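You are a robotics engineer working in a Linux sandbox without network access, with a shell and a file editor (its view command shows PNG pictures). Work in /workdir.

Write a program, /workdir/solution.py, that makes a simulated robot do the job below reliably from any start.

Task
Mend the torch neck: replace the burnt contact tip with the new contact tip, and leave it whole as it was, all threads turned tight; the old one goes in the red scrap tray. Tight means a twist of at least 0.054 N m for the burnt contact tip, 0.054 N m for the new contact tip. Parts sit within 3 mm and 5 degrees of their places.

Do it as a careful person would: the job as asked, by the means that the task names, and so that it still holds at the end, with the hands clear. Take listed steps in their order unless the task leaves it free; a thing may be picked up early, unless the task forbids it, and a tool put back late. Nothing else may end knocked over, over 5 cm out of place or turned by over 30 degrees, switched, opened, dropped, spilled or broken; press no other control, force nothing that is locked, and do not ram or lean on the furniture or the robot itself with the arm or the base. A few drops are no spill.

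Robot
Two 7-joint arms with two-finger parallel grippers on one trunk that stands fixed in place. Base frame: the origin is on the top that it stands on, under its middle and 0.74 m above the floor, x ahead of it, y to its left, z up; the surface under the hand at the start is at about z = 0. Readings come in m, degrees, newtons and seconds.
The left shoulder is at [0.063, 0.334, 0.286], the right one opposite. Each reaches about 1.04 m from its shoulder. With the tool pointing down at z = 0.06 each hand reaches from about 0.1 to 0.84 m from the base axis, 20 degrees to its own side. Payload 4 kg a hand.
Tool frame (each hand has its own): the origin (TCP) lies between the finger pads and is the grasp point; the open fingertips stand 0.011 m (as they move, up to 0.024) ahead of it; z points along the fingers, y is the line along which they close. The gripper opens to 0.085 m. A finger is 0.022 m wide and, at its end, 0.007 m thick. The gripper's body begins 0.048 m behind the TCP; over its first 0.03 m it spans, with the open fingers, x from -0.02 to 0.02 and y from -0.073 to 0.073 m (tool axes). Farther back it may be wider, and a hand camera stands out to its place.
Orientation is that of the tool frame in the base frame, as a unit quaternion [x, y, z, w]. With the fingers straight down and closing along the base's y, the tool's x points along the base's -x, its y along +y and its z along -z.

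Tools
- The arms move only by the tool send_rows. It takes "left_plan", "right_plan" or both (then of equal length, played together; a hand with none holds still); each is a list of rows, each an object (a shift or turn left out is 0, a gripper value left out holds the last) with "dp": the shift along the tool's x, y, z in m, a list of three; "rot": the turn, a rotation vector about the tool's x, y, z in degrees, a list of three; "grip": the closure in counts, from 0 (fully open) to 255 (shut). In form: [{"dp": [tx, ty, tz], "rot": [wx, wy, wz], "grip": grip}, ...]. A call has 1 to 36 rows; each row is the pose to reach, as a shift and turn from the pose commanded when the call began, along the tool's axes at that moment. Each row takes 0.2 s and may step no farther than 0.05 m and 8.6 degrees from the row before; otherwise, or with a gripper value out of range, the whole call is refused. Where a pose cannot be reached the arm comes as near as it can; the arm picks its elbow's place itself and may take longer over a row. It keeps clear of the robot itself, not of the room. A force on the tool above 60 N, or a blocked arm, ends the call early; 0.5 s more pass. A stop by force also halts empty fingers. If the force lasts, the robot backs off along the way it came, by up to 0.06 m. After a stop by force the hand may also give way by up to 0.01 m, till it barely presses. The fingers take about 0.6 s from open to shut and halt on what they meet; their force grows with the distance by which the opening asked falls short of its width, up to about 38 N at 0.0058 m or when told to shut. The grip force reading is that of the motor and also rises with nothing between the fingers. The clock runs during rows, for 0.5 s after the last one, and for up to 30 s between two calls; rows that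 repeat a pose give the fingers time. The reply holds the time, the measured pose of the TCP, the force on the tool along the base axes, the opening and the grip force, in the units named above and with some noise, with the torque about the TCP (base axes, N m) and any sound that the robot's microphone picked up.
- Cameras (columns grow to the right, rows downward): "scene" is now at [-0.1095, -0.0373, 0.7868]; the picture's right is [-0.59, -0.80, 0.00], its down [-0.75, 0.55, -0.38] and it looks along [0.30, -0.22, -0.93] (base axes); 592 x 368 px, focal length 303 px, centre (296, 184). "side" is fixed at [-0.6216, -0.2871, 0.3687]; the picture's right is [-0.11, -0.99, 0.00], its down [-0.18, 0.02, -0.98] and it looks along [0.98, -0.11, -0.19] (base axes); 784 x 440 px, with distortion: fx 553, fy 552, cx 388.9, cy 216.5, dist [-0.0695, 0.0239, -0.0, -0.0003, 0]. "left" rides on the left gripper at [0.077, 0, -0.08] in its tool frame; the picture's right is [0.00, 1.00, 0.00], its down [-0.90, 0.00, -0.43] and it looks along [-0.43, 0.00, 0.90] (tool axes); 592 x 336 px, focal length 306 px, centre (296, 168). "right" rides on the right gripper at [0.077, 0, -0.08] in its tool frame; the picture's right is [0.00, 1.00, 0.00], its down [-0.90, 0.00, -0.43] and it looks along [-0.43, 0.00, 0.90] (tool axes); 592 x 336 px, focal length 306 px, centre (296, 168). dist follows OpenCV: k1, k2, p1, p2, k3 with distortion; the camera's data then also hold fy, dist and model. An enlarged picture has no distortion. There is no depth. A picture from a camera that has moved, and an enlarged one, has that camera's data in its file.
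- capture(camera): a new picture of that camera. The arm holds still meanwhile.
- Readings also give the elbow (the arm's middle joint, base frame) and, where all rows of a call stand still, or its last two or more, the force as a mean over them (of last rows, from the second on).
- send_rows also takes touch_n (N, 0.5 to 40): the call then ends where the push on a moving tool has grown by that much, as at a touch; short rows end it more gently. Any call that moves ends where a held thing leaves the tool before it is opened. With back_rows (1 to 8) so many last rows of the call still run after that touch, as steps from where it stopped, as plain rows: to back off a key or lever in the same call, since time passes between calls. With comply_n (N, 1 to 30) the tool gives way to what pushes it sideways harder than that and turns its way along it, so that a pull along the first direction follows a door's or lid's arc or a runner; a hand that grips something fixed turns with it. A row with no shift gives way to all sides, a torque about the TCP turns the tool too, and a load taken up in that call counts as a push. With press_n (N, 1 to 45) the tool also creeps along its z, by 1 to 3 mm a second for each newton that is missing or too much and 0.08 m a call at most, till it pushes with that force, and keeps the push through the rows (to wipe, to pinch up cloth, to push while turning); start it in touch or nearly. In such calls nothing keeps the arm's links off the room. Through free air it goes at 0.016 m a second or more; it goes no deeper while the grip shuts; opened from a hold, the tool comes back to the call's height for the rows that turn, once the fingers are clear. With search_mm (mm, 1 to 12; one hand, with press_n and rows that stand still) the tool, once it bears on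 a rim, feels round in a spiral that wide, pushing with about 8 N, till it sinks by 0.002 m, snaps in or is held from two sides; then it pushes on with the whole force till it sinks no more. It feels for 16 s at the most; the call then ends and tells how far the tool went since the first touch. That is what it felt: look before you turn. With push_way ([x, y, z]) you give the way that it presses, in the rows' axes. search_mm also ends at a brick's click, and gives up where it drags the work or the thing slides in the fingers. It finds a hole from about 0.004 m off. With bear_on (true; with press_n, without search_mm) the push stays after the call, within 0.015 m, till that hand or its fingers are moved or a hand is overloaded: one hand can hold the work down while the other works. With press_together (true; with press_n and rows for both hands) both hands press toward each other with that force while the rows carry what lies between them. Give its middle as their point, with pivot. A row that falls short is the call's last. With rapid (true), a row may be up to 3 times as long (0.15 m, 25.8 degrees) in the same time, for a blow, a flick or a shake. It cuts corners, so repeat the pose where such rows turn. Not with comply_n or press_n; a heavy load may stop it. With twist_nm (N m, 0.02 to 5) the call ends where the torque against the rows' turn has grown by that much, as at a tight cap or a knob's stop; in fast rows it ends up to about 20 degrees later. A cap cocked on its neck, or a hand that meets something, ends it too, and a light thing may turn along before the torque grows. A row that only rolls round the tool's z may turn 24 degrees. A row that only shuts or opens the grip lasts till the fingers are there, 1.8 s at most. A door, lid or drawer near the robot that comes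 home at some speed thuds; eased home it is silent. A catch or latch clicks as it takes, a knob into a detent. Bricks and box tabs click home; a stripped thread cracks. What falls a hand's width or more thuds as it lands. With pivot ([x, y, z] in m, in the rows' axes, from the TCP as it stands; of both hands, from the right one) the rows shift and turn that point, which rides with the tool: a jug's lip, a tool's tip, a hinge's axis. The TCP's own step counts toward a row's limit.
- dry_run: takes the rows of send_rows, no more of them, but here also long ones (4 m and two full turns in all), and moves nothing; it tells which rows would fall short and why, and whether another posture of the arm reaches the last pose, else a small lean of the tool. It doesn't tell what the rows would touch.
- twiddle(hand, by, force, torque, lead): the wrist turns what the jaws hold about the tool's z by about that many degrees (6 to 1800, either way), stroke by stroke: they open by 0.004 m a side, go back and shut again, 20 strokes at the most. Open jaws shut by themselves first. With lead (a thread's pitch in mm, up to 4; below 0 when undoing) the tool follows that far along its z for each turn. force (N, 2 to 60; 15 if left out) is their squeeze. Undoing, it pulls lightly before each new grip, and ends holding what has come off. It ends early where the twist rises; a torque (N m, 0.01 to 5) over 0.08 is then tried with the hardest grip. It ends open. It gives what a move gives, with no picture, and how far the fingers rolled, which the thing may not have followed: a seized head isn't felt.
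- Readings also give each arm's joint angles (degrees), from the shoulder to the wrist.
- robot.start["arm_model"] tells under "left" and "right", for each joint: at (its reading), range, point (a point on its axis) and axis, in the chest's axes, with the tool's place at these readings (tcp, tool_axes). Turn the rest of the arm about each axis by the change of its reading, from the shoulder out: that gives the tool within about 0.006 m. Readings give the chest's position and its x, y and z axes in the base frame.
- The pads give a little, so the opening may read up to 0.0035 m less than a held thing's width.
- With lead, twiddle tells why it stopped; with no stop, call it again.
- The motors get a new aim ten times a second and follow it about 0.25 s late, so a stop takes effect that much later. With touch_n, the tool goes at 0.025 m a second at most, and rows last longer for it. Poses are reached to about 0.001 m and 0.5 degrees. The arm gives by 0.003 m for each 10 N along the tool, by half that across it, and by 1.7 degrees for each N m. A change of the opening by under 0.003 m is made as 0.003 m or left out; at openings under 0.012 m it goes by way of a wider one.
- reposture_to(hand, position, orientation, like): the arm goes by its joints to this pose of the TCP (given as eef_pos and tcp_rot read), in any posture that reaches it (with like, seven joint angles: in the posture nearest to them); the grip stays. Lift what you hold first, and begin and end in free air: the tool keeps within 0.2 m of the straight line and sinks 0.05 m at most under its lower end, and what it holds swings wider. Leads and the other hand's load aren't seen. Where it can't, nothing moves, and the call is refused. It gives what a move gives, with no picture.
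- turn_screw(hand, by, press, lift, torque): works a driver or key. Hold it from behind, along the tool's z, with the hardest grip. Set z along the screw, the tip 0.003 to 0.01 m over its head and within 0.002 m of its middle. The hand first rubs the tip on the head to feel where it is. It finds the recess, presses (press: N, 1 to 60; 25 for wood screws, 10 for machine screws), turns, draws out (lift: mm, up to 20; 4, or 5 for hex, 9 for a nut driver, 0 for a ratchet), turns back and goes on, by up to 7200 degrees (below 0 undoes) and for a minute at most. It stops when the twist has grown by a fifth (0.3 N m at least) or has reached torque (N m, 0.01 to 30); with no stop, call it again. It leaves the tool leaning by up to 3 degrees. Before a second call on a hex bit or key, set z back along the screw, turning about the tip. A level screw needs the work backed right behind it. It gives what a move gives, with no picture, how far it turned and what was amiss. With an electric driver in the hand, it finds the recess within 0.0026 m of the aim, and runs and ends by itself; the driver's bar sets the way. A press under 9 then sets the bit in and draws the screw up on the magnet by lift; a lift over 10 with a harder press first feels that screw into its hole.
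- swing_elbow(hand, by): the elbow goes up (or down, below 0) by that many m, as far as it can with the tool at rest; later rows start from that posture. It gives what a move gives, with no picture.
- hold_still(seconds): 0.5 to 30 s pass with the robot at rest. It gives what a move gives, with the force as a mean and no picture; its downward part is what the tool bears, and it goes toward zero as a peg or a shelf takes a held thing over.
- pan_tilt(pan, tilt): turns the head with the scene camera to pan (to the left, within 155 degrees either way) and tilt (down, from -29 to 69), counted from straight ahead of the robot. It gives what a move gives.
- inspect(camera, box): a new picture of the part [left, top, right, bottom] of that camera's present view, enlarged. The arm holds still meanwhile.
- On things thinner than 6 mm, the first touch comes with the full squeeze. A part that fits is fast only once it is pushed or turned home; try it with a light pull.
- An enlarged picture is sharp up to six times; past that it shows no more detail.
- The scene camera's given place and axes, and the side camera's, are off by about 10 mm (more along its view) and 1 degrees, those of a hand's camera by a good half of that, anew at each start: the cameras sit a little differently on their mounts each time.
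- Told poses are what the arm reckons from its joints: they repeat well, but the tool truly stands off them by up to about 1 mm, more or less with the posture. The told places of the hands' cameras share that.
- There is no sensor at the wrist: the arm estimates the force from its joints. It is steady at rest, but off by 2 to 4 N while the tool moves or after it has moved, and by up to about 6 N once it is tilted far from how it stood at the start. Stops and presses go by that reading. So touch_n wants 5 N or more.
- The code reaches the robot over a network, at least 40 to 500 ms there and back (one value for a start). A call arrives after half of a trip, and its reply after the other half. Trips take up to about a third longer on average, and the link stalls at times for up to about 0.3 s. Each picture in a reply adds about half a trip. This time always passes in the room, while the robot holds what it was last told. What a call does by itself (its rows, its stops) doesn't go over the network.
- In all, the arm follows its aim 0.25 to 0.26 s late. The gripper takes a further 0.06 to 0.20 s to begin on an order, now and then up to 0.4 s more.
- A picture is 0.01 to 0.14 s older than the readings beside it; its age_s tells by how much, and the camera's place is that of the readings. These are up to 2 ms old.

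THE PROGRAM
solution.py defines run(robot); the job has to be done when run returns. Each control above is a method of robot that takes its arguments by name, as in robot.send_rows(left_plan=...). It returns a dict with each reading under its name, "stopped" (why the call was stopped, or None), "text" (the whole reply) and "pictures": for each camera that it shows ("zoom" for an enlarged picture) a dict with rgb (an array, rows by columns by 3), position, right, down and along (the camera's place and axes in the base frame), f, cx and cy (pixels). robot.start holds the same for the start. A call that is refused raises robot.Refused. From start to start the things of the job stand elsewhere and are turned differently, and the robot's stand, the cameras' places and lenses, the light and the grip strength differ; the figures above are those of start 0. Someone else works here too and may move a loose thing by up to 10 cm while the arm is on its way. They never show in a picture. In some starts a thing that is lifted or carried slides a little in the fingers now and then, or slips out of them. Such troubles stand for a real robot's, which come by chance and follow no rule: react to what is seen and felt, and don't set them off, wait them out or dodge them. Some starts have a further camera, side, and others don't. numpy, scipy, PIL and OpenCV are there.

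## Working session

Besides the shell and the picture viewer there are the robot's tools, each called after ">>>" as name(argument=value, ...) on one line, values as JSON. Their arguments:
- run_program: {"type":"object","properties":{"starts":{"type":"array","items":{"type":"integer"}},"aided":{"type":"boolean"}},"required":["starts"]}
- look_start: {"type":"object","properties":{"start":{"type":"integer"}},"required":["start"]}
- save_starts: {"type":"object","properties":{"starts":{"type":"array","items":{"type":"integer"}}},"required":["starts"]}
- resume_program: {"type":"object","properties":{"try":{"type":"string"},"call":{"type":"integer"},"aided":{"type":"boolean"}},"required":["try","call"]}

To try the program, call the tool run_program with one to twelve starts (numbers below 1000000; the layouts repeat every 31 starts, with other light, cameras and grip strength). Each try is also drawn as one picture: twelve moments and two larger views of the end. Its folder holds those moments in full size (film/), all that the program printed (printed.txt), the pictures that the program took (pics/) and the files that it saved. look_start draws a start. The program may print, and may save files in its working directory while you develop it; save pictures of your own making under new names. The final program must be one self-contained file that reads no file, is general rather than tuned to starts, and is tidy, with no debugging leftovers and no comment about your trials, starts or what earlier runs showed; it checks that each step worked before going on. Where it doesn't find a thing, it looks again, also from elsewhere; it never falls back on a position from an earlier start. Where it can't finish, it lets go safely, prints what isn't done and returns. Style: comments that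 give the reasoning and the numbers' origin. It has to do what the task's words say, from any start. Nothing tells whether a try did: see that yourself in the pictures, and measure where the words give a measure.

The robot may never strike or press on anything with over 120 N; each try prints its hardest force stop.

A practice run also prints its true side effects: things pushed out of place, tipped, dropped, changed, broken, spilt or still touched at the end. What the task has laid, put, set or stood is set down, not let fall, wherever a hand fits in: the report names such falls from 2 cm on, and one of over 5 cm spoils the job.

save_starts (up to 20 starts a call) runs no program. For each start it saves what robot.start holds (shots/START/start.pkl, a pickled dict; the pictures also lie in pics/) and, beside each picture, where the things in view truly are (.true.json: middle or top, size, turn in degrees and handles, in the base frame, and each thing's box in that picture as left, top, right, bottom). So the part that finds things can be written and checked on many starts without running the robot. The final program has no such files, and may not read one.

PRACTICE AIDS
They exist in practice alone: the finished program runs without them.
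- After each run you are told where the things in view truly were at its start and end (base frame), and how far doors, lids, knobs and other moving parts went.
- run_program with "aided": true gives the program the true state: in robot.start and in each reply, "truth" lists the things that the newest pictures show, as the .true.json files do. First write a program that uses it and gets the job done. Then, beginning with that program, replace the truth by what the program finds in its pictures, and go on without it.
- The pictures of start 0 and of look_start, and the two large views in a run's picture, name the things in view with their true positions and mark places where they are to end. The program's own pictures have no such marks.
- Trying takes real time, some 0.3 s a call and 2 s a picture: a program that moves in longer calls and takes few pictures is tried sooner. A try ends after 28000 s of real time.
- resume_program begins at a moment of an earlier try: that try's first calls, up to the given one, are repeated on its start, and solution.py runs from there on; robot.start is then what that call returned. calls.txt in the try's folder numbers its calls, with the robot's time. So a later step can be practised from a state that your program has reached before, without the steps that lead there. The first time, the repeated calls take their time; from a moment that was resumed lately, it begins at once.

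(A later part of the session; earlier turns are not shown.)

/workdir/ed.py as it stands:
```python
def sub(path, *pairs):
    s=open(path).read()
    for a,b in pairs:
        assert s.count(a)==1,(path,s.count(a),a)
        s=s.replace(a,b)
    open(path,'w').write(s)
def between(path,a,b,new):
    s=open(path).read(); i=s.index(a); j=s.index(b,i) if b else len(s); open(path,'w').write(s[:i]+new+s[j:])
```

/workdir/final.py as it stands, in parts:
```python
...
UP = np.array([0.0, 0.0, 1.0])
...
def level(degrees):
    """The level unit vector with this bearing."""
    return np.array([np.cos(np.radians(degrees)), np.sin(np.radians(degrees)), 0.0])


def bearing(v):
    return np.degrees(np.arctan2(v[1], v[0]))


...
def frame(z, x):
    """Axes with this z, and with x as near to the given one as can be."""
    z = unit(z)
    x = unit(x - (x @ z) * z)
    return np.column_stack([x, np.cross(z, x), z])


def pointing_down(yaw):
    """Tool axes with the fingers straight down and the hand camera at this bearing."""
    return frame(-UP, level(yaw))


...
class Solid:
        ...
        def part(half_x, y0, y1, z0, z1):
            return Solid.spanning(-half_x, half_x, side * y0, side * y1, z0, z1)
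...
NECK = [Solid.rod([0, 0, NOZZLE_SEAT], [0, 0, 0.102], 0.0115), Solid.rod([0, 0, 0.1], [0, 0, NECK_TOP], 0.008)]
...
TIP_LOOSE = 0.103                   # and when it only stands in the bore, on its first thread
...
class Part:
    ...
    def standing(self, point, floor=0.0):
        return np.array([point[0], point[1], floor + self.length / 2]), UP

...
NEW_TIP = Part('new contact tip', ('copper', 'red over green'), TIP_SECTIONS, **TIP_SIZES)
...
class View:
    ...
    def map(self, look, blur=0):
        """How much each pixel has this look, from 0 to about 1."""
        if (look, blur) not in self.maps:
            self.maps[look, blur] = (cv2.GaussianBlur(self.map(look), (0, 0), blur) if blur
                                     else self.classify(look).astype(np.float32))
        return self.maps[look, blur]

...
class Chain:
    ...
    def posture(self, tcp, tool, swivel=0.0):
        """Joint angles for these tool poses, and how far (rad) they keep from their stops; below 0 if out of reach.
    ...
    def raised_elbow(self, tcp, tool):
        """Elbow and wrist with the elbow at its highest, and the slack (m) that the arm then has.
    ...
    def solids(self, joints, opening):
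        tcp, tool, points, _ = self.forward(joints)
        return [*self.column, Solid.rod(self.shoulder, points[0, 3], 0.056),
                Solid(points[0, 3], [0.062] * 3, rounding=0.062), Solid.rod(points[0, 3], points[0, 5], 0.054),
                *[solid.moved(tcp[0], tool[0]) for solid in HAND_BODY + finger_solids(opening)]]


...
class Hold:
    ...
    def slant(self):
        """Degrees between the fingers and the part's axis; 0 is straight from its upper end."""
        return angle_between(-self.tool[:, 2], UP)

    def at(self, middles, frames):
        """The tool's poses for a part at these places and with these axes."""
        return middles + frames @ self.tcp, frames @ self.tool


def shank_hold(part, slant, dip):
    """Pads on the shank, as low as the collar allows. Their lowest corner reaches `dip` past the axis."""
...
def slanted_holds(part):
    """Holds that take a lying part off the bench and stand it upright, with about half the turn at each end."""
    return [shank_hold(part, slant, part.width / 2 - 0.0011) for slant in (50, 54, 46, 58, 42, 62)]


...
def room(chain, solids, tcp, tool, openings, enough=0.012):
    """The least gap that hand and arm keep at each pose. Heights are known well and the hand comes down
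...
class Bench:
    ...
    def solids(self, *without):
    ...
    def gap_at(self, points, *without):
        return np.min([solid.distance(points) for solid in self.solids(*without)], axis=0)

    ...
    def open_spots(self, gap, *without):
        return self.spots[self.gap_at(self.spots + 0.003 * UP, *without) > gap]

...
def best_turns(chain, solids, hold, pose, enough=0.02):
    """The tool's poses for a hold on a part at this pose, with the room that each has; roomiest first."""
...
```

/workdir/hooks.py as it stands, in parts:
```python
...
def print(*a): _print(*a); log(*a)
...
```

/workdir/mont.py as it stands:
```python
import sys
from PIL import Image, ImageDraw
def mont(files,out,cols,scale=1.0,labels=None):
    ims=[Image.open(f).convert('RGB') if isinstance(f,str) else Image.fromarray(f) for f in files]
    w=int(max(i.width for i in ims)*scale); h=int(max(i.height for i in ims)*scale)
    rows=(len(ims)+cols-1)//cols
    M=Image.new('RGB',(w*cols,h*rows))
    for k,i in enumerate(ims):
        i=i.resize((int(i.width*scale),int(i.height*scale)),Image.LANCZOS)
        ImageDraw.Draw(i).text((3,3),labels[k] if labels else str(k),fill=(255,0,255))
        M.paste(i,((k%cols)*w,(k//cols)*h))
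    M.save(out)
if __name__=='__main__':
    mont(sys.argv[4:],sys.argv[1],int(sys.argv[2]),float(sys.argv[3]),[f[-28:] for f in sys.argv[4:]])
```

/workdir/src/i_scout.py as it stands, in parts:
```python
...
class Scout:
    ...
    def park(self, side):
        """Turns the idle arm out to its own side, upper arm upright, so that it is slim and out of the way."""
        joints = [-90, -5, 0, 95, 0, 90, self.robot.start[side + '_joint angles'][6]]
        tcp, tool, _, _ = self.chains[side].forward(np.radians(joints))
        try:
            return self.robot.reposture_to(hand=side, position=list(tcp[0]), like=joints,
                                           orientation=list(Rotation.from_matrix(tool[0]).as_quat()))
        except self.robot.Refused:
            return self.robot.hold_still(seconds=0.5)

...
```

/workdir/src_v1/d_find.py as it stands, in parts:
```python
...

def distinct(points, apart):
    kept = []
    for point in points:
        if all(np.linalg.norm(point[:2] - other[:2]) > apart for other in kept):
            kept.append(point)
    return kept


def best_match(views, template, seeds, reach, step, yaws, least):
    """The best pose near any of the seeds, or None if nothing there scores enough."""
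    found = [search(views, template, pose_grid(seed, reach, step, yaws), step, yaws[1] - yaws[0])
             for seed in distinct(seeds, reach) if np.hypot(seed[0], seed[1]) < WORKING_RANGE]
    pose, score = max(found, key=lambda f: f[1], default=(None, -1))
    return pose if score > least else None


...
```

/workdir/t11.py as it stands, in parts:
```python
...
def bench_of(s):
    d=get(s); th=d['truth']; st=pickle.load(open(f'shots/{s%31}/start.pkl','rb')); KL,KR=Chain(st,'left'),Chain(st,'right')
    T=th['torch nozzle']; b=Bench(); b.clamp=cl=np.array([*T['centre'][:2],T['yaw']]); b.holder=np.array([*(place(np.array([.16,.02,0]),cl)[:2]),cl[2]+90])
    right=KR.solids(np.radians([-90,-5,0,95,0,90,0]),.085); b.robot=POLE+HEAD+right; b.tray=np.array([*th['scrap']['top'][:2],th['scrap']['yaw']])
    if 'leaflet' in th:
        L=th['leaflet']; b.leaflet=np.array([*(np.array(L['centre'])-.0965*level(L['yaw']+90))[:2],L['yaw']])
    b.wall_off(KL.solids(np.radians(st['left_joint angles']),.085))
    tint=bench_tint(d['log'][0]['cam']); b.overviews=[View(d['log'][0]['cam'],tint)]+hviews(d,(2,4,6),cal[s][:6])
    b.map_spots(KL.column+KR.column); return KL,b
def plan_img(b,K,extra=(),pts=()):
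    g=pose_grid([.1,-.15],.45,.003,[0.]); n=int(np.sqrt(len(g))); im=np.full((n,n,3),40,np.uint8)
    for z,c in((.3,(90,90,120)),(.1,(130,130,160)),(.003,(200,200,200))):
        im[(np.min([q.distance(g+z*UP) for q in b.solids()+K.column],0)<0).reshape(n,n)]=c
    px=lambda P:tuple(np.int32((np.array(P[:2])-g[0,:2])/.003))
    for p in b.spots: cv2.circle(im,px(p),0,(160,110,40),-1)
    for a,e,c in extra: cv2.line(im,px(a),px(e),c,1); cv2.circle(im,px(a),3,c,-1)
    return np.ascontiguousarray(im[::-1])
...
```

View /workdir/v/b.png

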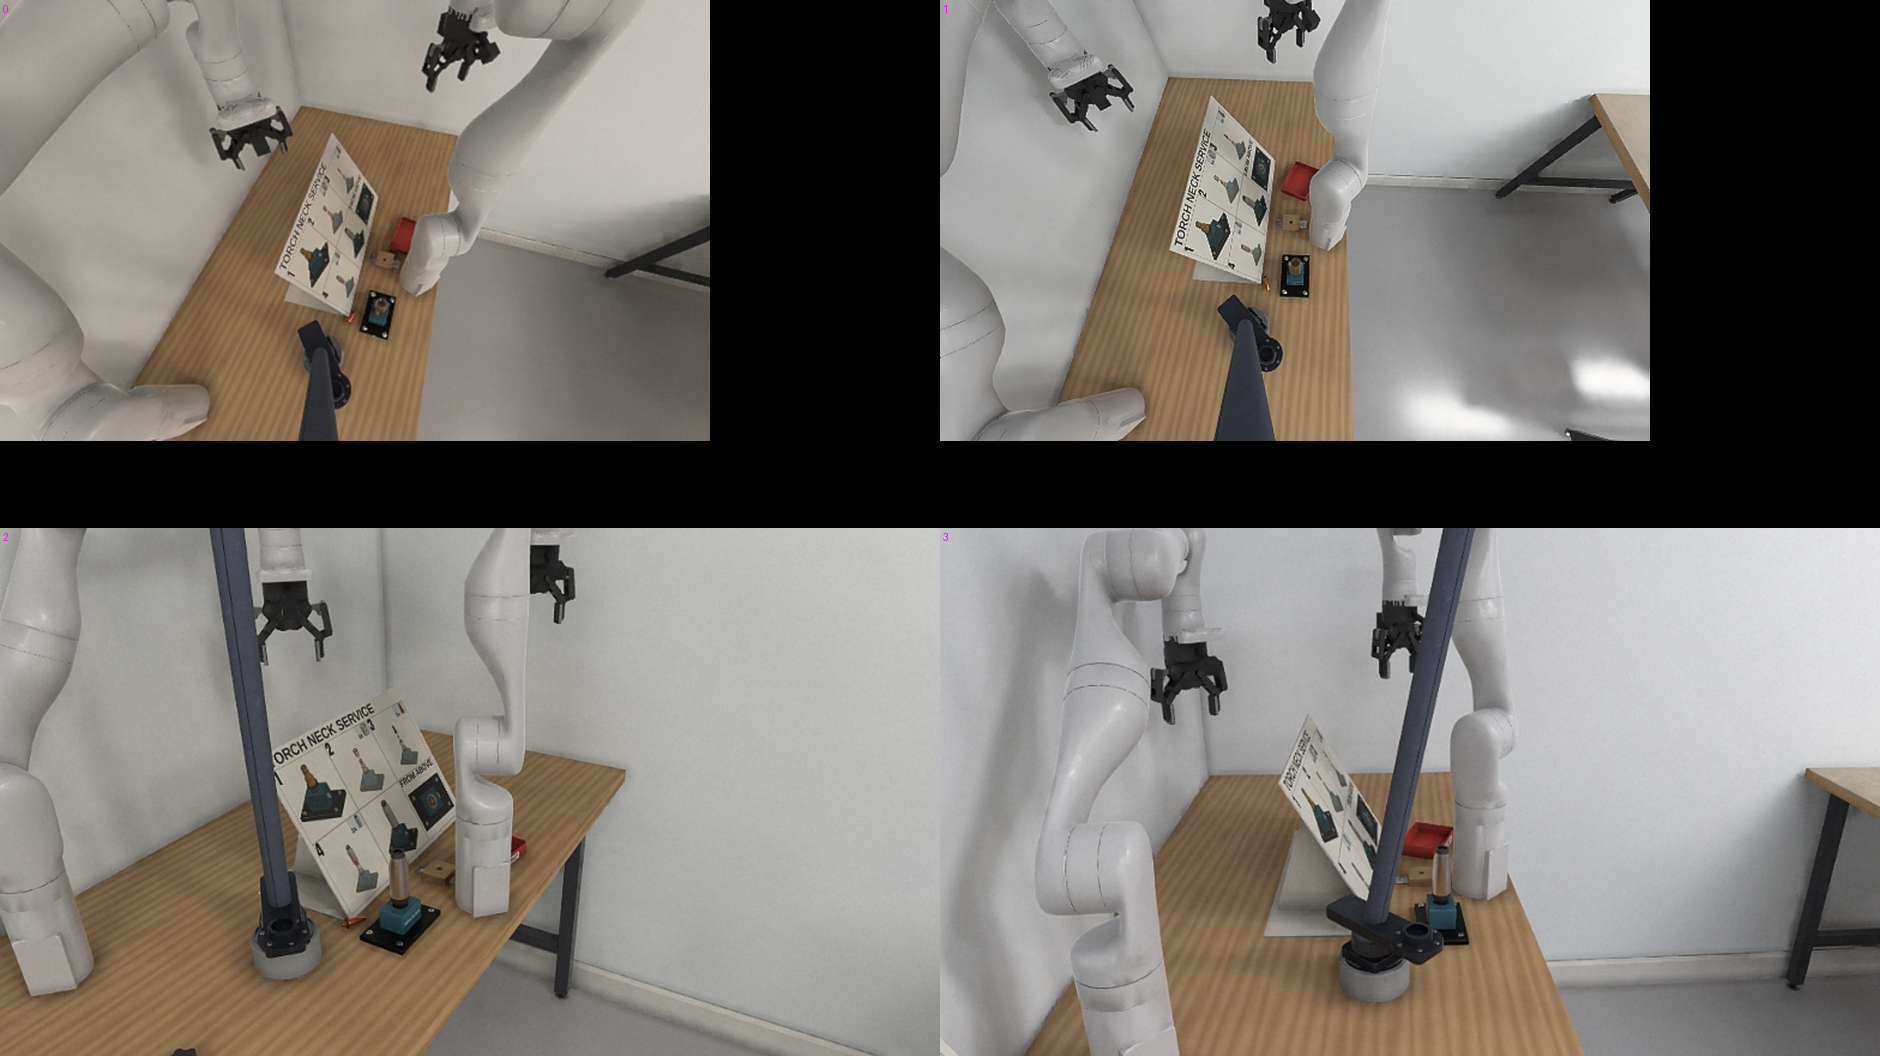

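```bash
cd /workdir && export OMP_NUM_THREADS=1 OPENBLAS_NUM_THREADS=1 && (python3 fake.py even > f0.txt 2>&1 & python3 fake.py odd > f1.txt 2>&1; wait) ; cat f0.txt f1.txt | sort -n
```

```text
0 OK  49s gofail 13 legs 46 89s [-120, 120] noz0 @0.23,-0.28 bur0 new97 @0.22,-0.20,h120,t-0 new54 noz0  found no way to the scrap tray|
1 OK  9s gofail 0 legs 42 73s [-150, 150] noz0 @0.14,-0.04 bur0 new99 @0.19,-0.14,h0,t-0 new50 noz0 
2 OK  16s gofail 1 legs 47 94s [-120, 120] noz0 @0.08,-0.08 bur0 new119 @0.14,-0.18,h0,t20 new50 noz0 
3 OK  14s gofail 0 legs 49 95s [-120, 120] noz0 @0.12,-0.07 bur0 new90 @0.13,-0.18,h-45,t-0 new58 noz0 
4 OK  9s gofail 0 legs 41 78s [-150, 150] noz0 @0.19,-0.23 bur0 new90 @0.19,-0.12,h15,t-0 new50 noz0 
5 OK  14s gofail 0 legs 47 61s [-120, 120] noz0 @0.15,-0.07 bur0 new106 @0.14,-0.18,h-15,t10 new50 noz0 
6 OK  11s gofail 0 legs 44 92s [-150, 150] noz0 @0.19,-0.23 bur0 new97 @0.18,-0.06,h15,t-0 new50 noz0 
7 OK  14s gofail 1 legs 41 74s [-120, 120] noz0 @0.14,-0.18 bur0 new109 @0.24,-0.32,h105,t10 new50 noz0 
8 OK  20s gofail 2 legs 46 109s [-120, 120] noz0 @0.08,-0.08 bur0 new107 @0.16,-0.20,h75,t-0 new50 noz0 
9 OK  21s gofail 3 legs 44 98s [-120, 120] noz0 @0.08,-0.08 bur0 new101 @0.14,-0.18,h0,t-0 new50 noz0 
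10 OK  12s gofail 0 legs 39 68s [-150, 150] noz0 @0.05,-0.10 bur0 new93 @0.21,0.02,h-15,t-0 new50 noz0 
11 OK  5s gofail 0 legs 34 39s [-150, 150] noz0 @0.19,-0.23 bur0 new62 noz0 
12 OK  11s gofail 0 legs 51 60s [-150, 150] noz0 @0.19,-0.23 bur0 new110 @0.17,-0.05,h30,t-0 new50 noz0 
13 OK  15s gofail 0 legs 46 58s [-120, 120] noz0 @0.21,-0.21 bur0 new98 @0.09,-0.07,h-30,t20 new50 noz0 
14 FAIL4 13s gofail 0 legs 26 30s [-120] noz0 @0.23,-0.31 bur0 new90  found no way to put down the new contact tip| found no way to put down the new contact tip| found no way to put down the new contact tip|
15 FAIL2 7s gofail 0 legs 9 7s [] noz0  found no way to put down the nozzle| found no way to put down the nozzle| found no way to put down the nozzle|
16 OK  24s gofail 5 legs 44 78s [-120, 120] noz0 @0.12,-0.02 bur0 new96 @0.11,-0.13,h-15,t-0 new54 noz0 
17 OK  20s gofail 2 legs 47 62s [-120, 120] noz0 @0.22,-0.31 bur0 new84 @0.13,-0.19,h-15,t10 new54 noz0 
18 OK  10s gofail 0 legs 39 69s [-150, 150] noz0 @0.19,-0.23 bur0 new91 @0.16,-0.03,h-15,t-0 new50 noz0 
19 OK  12s gofail 1 legs 46 85s [-120, 120] noz0 @0.08,-0.08 bur0 new112 @0.18,-0.20,h90,t-0 new54 noz0 
20 OK  14s gofail 0 legs 46 89s [-120, 120] noz0 @0.12,-0.04 bur0 new100 @0.14,-0.15,h-30,t-0 new50 noz0 
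21 OK  15s gofail 0 legs 51 95s [-120, 120] noz0 @0.08,-0.08 bur0 new110 @0.14,-0.19,h30,t-0 new54 noz0 
22 FAIL0 0s gofail 0 legs 0 0s []  found no room to turn the hand over the neck| found no room to turn the hand over the neck| found no room to turn the hand over the neck|
23 OK  12s gofail 0 legs 44 63s [-120, 120] noz0 @0.22,-0.22 bur0 new88 @0.10,-0.11,h-15,t-0 new54 noz0 
24 OK  10s gofail 0 legs 43 68s [-150, 150] noz0 @0.17,-0.18 bur0 new89 @0.19,-0.07,h0,t-0 new50 noz0 
25 OK  12s gofail 0 legs 47 66s [-150, 150] noz0 @0.19,-0.25 bur0 new90 @0.19,-0.13,h-0,t-0 new50 noz0 
27 OK  9s gofail 0 legs 43 66s [-150, 150] noz0 @0.01,-0.15 bur0 new89 @0.17,-0.00,h30,t-0 new50 noz0 
28 FAIL0 0s gofail 0 legs 0 0s []  found no room to turn the hand over the neck| found no room to turn the hand over the neck| found no room to turn the hand over the neck|
29 OK  18s gofail 2 legs 49 92s [-120, 120] noz0 @0.14,-0.17 bur0 new90 @0.23,-0.31,h120,t10 new58 noz0 
30 OK  10s gofail 0 legs 44 66s [-150, 150] noz0 @0.16,-0.05 bur0 new99 @0.19,-0.16,h0,t-0 new50 noz0 
```

```bash
cd /workdir && export OMP_NUM_THREADS=1 OPENBLAS_NUM_THREADS=1 && cat > t24.py <<'E'
from t11 import *
for s in (53,59,41):
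    K,b=bench_of(s); print(s%31,b.clamp,b.leaflet,b.tray)
    tools = np.array([pointing_down(yaw) for yaw in range(0, 360, 10)])
    for h in (.29,.25,.21):
        points=np.tile(b.clamp*[1,1,0]+h*UP,(36,1))
        g=room(K,b.solids(),points,tools,[.085],.03); q,sl=K.posture(points,tools)
        print(h,(g*1e3).round().astype(int)); print('  ',sl.round(2), np.degrees(q[0]).round())
    print(K.raised_elbow(points[:1],tools[:1]))
E
python3 t24.py
```

```text
22 [ 0.11  -0.205 90.   ] [-0.131  0.004 76.   ] [ 0.089  0.133 56.   ]
0.29 [-10 -10 -10 -10 -10 -10 -10 -10 -10 -10 -10 -10 -10 -10 -10 -10 -10 -10 -10 -10 -10 -10 -10 -10 -10 -10 -10 -10 -10 -10 -10 -10 -10 -10 -10 -10]
   [ 0.6   0.6   0.6   0.6   0.6   0.6   0.53  0.36  0.18  0.01 -0.01  0.17  0.34  0.52  0.6   0.6   0.6   0.6   0.6   0.6   0.6   0.6   0.6   0.6   0.6   0.6   0.6   0.6   0.6   0.6   0.6   0.6   0.6
  0.6   0.6   0.6 ] [ 85.  32.   0.  65.  -0.  82. -85.]
0.25 [-7 -7 -7 -7 -7 -7 -7 -7 -7 -7 -7 -7 -7 -7 -7 -7 -7 -7 -7 -7 -7 -7 -7 -7 -7 -7 -7 -7 -7 -7 -7 -7 -7 -7 -7 -7]
   [ 0.72  0.72  0.72  0.72  0.72  0.71  0.53  0.36  0.18  0.01 -0.01  0.17  0.34  0.52  0.69  0.72  0.72  0.72  0.72  0.72  0.72  0.72  0.72  0.72  0.72  0.72  0.72  0.72  0.72  0.72  0.72  0.72  0.72
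  0.72  0.72  0.72] [ 85.  34.   0.  71.  -0.  76. -85.]
0.21 [ -4  -4  -4  -4  -4  -4  -4  -4  -4  -4  -4  -4  -4  -4  -4  -6  -5  -6  -4  -4  -5  -5 -17  -5  -5  -5  -5  -5 -11  -5  -5  -4  -4  -6  -5  -6]
   [ 0.83  0.83  0.83  0.83  0.83  0.71  0.53  0.36  0.18  0.01 -0.01  0.17  0.34  0.52  0.69  0.83  0.83  0.83  0.83  0.83  0.83  0.83  0.83  0.83  0.83  0.83  0.83  0.83  0.83  0.83  0.83  0.83  0.83
  0.83  0.83  0.83] [ 85.  35.   0.  75.  -0.  70. -85.]
(array([[0.083, 0.088, 0.63 ]]), array([[ 0.11 , -0.205,  0.52 ]]), array([0.129]))
28 [ 0.11  -0.205 90.   ] [-0.089 -0.116 87.   ] [ 0.129  0.169 95.   ]
0.29 [-10 -10 -10 -10 -10 -10 -10 -10 -10 -10 -10 -10 -10 -10 -10 -10 -10 -10 -10 -10 -10 -10 -10 -10 -10 -10 -10 -10 -10 -10 -10 -10 -10 -10 -10 -10]
   [ 0.6   0.6   0.6   0.6   0.6   0.6   0.53  0.36  0.18  0.01 -0.01  0.17  0.34  0.52  0.6   0.6   0.6   0.6   0.6   0.6   0.6   0.6   0.6   0.6   0.6   0.6   0.6   0.6   0.6   0.6   0.6   0.6   0.6
  0.6   0.6   0.6 ] [ 85.  32.   0.  65.  -0.  82. -85.]
0.25 [-7 -7 -7 -7 -7 -7 -7 -7 -7 -7 -7 -7 -7 -7 -7 -7 -7 -7 -7 -7 -7 -7 -7 -7 -7 -7 -7 -7 -7 -7 -7 -7 -7 -7 -7 -7]
   [ 0.72  0.72  0.72  0.72  0.72  0.71  0.53  0.36  0.18  0.01 -0.01  0.17  0.34  0.52  0.69  0.72  0.72  0.72  0.72  0.72  0.72  0.72  0.72  0.72  0.72  0.72  0.72  0.72  0.72  0.72  0.72  0.72  0.72
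  0.72  0.72  0.72] [ 85.  34.   0.  71.   0.  76. -85.]
0.21 [ -4  -4  -4  -4  -4  -4  -4  -4  -4  -4  -4  -4  -4  -4  -5  -6  -5  -6  -4  -4 -12 -20 -17 -29 -33 -31 -33 -25 -11 -15  -5  -4  -5  -6  -5  -6]
   [ 0.83  0.83  0.83  0.83  0.83  0.71  0.53  0.36  0.18  0.01 -0.01  0.17  0.34  0.52  0.69  0.83  0.83  0.83  0.83  0.83  0.83  0.83  0.83  0.83  0.83  0.83  0.83  0.83  0.83  0.83  0.83  0.83  0.83
  0.83  0.83  0.83] [ 85.  35.   0.  75.   0.  70. -85.]
(array([[0.083, 0.088, 0.63 ]]), array([[ 0.11 , -0.205,  0.52 ]]), array([0.129]))
10 [ 0.16  -0.105 90.   ] [-0.088  0.147 96.   ] [ 0.158  0.216 85.   ]
0.29 [30 30 30 30 30 30 30 30 30 30 30 30 30 30 30 30 30 30 30 30 30 30 30 30 30 30 30 30 30 30 30 30 30 30 30 30]
   [ 0.74  0.74  0.74  0.74  0.74  0.74  0.67  0.49  0.32  0.14 -0.03  0.03  0.21  0.38  0.56  0.73  0.74  0.74  0.74  0.74  0.74  0.74  0.74  0.74  0.74  0.74  0.74  0.74  0.74  0.74  0.74  0.74  0.74
  0.74  0.74  0.74] [ 77.  20.   0.  85.   0.  75. -77.]
0.25 [30 30 30 30 30 30 30 30 30 30 30 30 30 30 30 30 30 30 30 30 30 30 30 30 30 30 30 30 30 30 30 30 30 30 30 30]
   [ 0.86  0.86  0.86  0.86  0.86  0.84  0.67  0.49  0.32  0.14 -0.03  0.03  0.21  0.38  0.56  0.73  0.86  0.86  0.86  0.86  0.86  0.86  0.86  0.86  0.86  0.86  0.86  0.86  0.86  0.86  0.86  0.86  0.86
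  0.86  0.86  0.86] [ 77.  22.   0.  90.   0.  68. -77.]
0.21 [30 30 30 30 30 30 30 30 30 30 30 30 30 30 30 30 30 30 30 30 30 30 30 30 30 30 30 30 30 30 30 30 30 30 30 30]
   [ 0.88  0.88  0.88  0.88  0.88  0.84  0.67  0.49  0.32  0.14 -0.03  0.03  0.21  0.38  0.56  0.73  0.88  0.88  0.88  0.88  0.88  0.88  0.88  0.88  0.88  0.88  0.88  0.88  0.88  0.88  0.88  0.88  0.88
  0.88  0.88  0.88] [ 77.  24.   0.  95.   0.  61. -77.]
(array([[0.098, 0.164, 0.671]]), array([[ 0.16 , -0.105,  0.52 ]]), array([0.17]))
```

```bash
cd /workdir && python3 -c "
from mont import mont
import cv2,glob
S=[1,4,6,10,11,12,18,22,24,25,26,27,28,30]
ims=[cv2.imread(f'shots/{s}/pics/000_scene.png')[...,::-1].copy() for s in S]
mont(ims,'v/b.png',4,0.8,[str(s) for s in S])"
```

```text
(no output)
```

View /workdir/v/b.png

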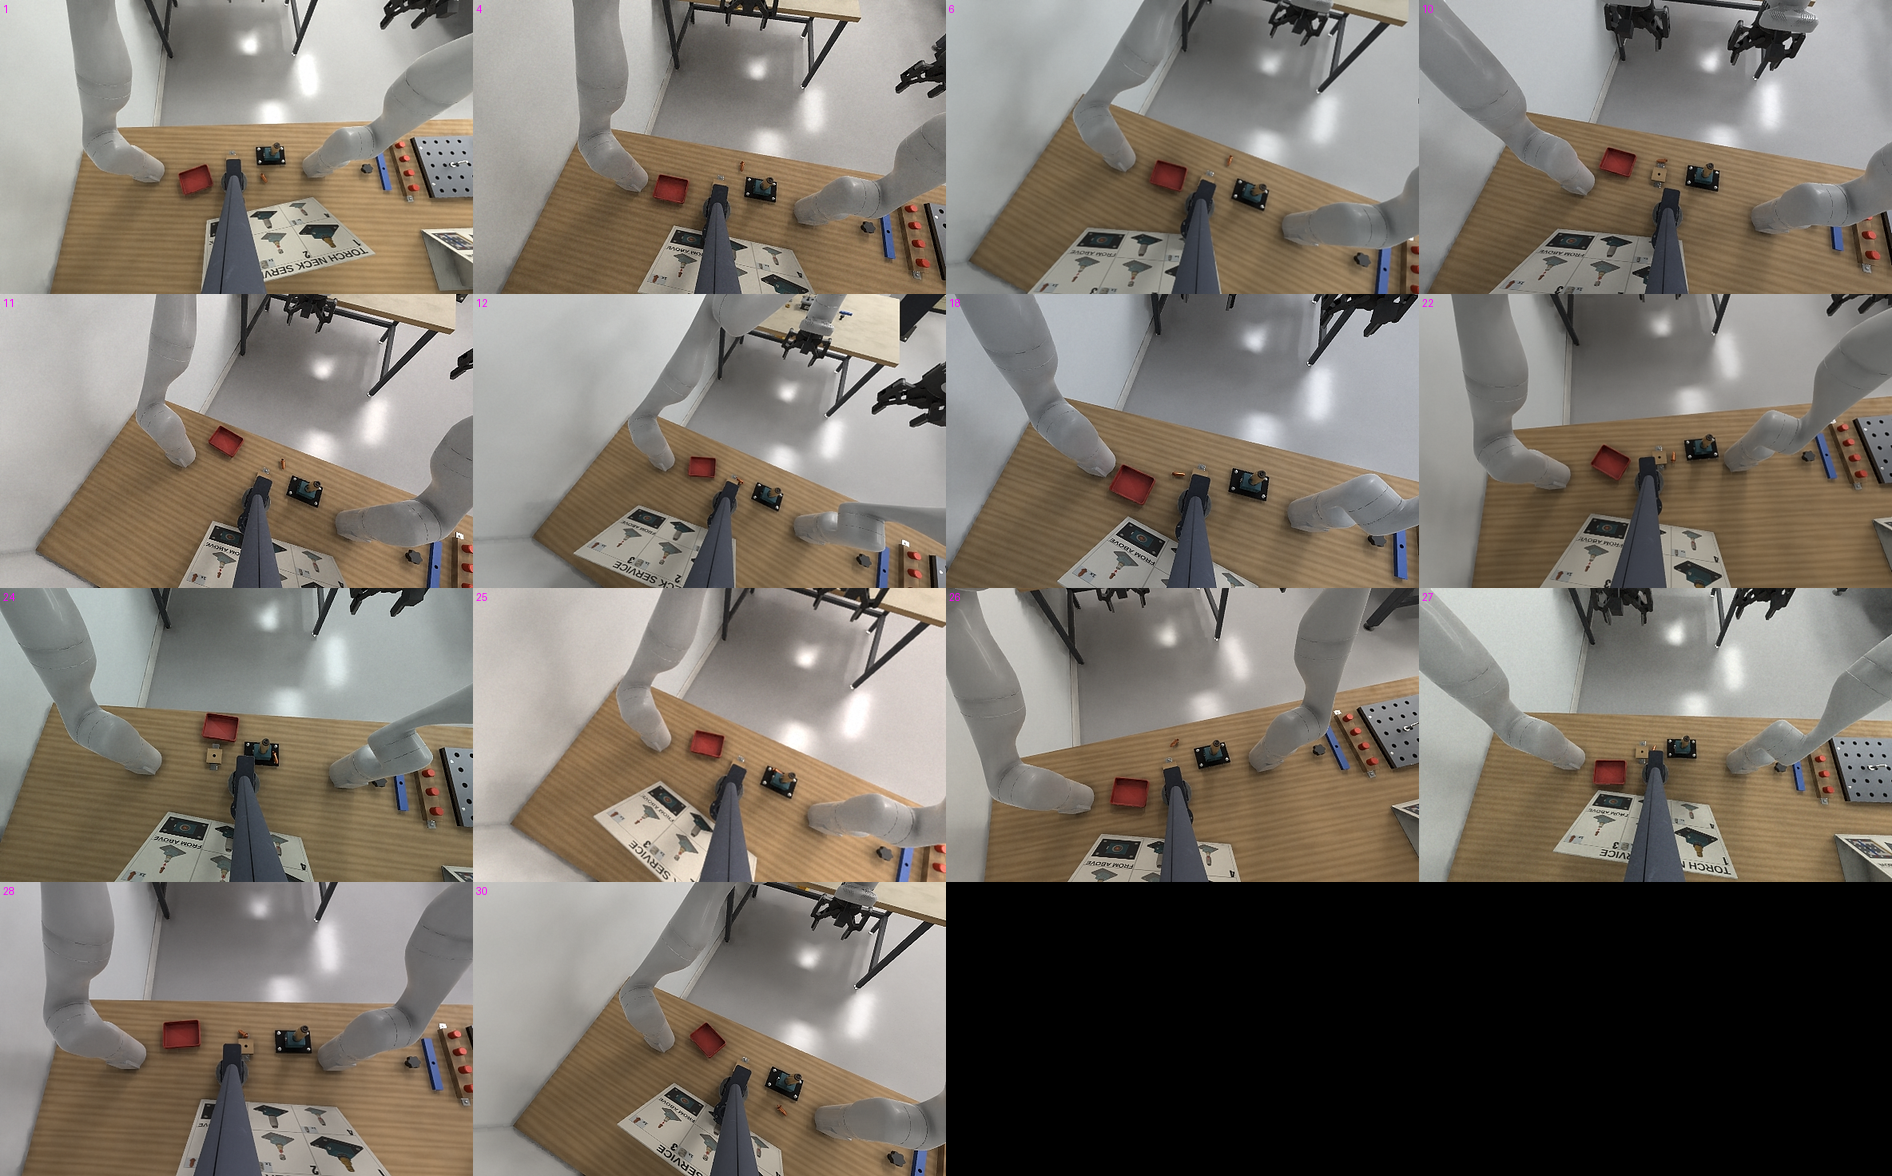

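```bash
cd /workdir && export OMP_NUM_THREADS=1 OPENBLAS_NUM_THREADS=1 && python3 - <<'E'
from ed import *
sub('src/i_scout.py',("joints = [-90, -5, 0, 95, 0, 90,","joints = [-90, 8, 0, 97, 0, 75,"))
sub('t11.py',("[-90,-5,0,95,0,90,0]","[-90,8,0,97,0,75,0]"))
between('src/d_find.py','def distinct(','def best_match','''def distinct(points, apart):
    """The points in their order, but for those near an earlier one."""
    points, kept = np.reshape(points, (-1, 3)), []
    while len(points):
        kept.append(points[0])
        points = points[np.linalg.norm(points[:, :2] - points[0, :2], axis=1) > apart]
    return kept


''')
E
cat > t23.py <<'E'
from t11 import *
ims=[]
for s in map(int,sys.argv[1:]):
    K,b=bench_of(s); goal=NEW_TIP.standing(b.clamp,TIP_LOOSE); part=NEW_TIP
    HH=[(h.slant.round(),)+tuple((lambda t:(round(t[0]*1e3),round(bearing(-t[2][:,2]))))(best_turns(K,b.solids(NECK),h,goal)[0])) for h in [shank_hold(part,x,.005) for x in (42,50,58,62,66,70,75,80,90)]]; print(s%31,HH)
    holds=[h for h in slanted_holds(NEW_TIP) if h.slant<59]
    spots, headings = b.open_spots(0.012, part), np.arange(0, 360, 15)
    spots=spots[np.linalg.norm(spots[:,:2]-[.1,-.2],axis=1)<.28]
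    lying = [part.lying((0, 0), heading) for heading in headings]
    middles = (spots[:, None] + lying[0][0] + np.zeros((len(headings), 1))).reshape(-1, 3)
    frames = np.tile([frame(axis, UP) for _, axis in lying], (len(spots), 1, 1))
    gaps = np.max([room(K, b.solids(part), *hold.at(middles, frames), [hold.opening], 0.04) for hold in holds], axis=0)
    own=np.min([b.gap_at(middles+k*frames[...,2]) for k in (-.02,-.01,0,.018)],0)-.008
    gaps=np.minimum(gaps,own*2).reshape(len(spots),-1)
    sl=K.posture(*holds[0].at(middles,frames))[1].reshape(len(spots),-1)
    Z=5
    im=cv2.resize(plan_img(b,K),None,fx=Z,fy=Z,interpolation=cv2.INTER_NEAREST); g0=np.array([.1,-.15])-.45
    px=lambda P:(int((P[0]-g0[0])/.003*Z),im.shape[0]-int((P[1]-g0[1])/.003*Z))
    for i,p in enumerate(spots):
        for j,h in enumerate(headings):
            if gaps[i,j]>.004: cv2.line(im,px(p),px(p+level(h)*.007),((0,255,0) if gaps[i,j]>.012 else (255,255,0) if gaps[i,j]>.008 else (0,128,255)) if sl[i,j]>.12 else (255,0,0),1)
    ims.append(np.ascontiguousarray(im[380:1300,300:1220]))
mont(ims,'v/a.png',2,1)
E
python3 t23.py 45 46
```

```text
14 [(np.float64(42.0), 18, 0), (np.float64(50.0), 15, -10), (np.float64(58.0), 9, -20), (np.float64(62.0), 3, -20), (np.float64(66.0), -2, -20), (np.float64(70.0), -8, -20), (np.float64(75.0), -12, 60), (np.float64(80.0), -10, 50), (np.float64(90.0), -16, 50)]
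15 [(np.float64(42.0), 19, 10), (np.float64(50.0), 15, -10), (np.float64(58.0), 11, -10), (np.float64(62.0), 3, -20), (np.float64(66.0), -2, -20), (np.float64(70.0), -8, -20), (np.float64(75.0), -10, 60), (np.float64(80.0), -16, 70), (np.float64(90.0), -27, 40)]
```

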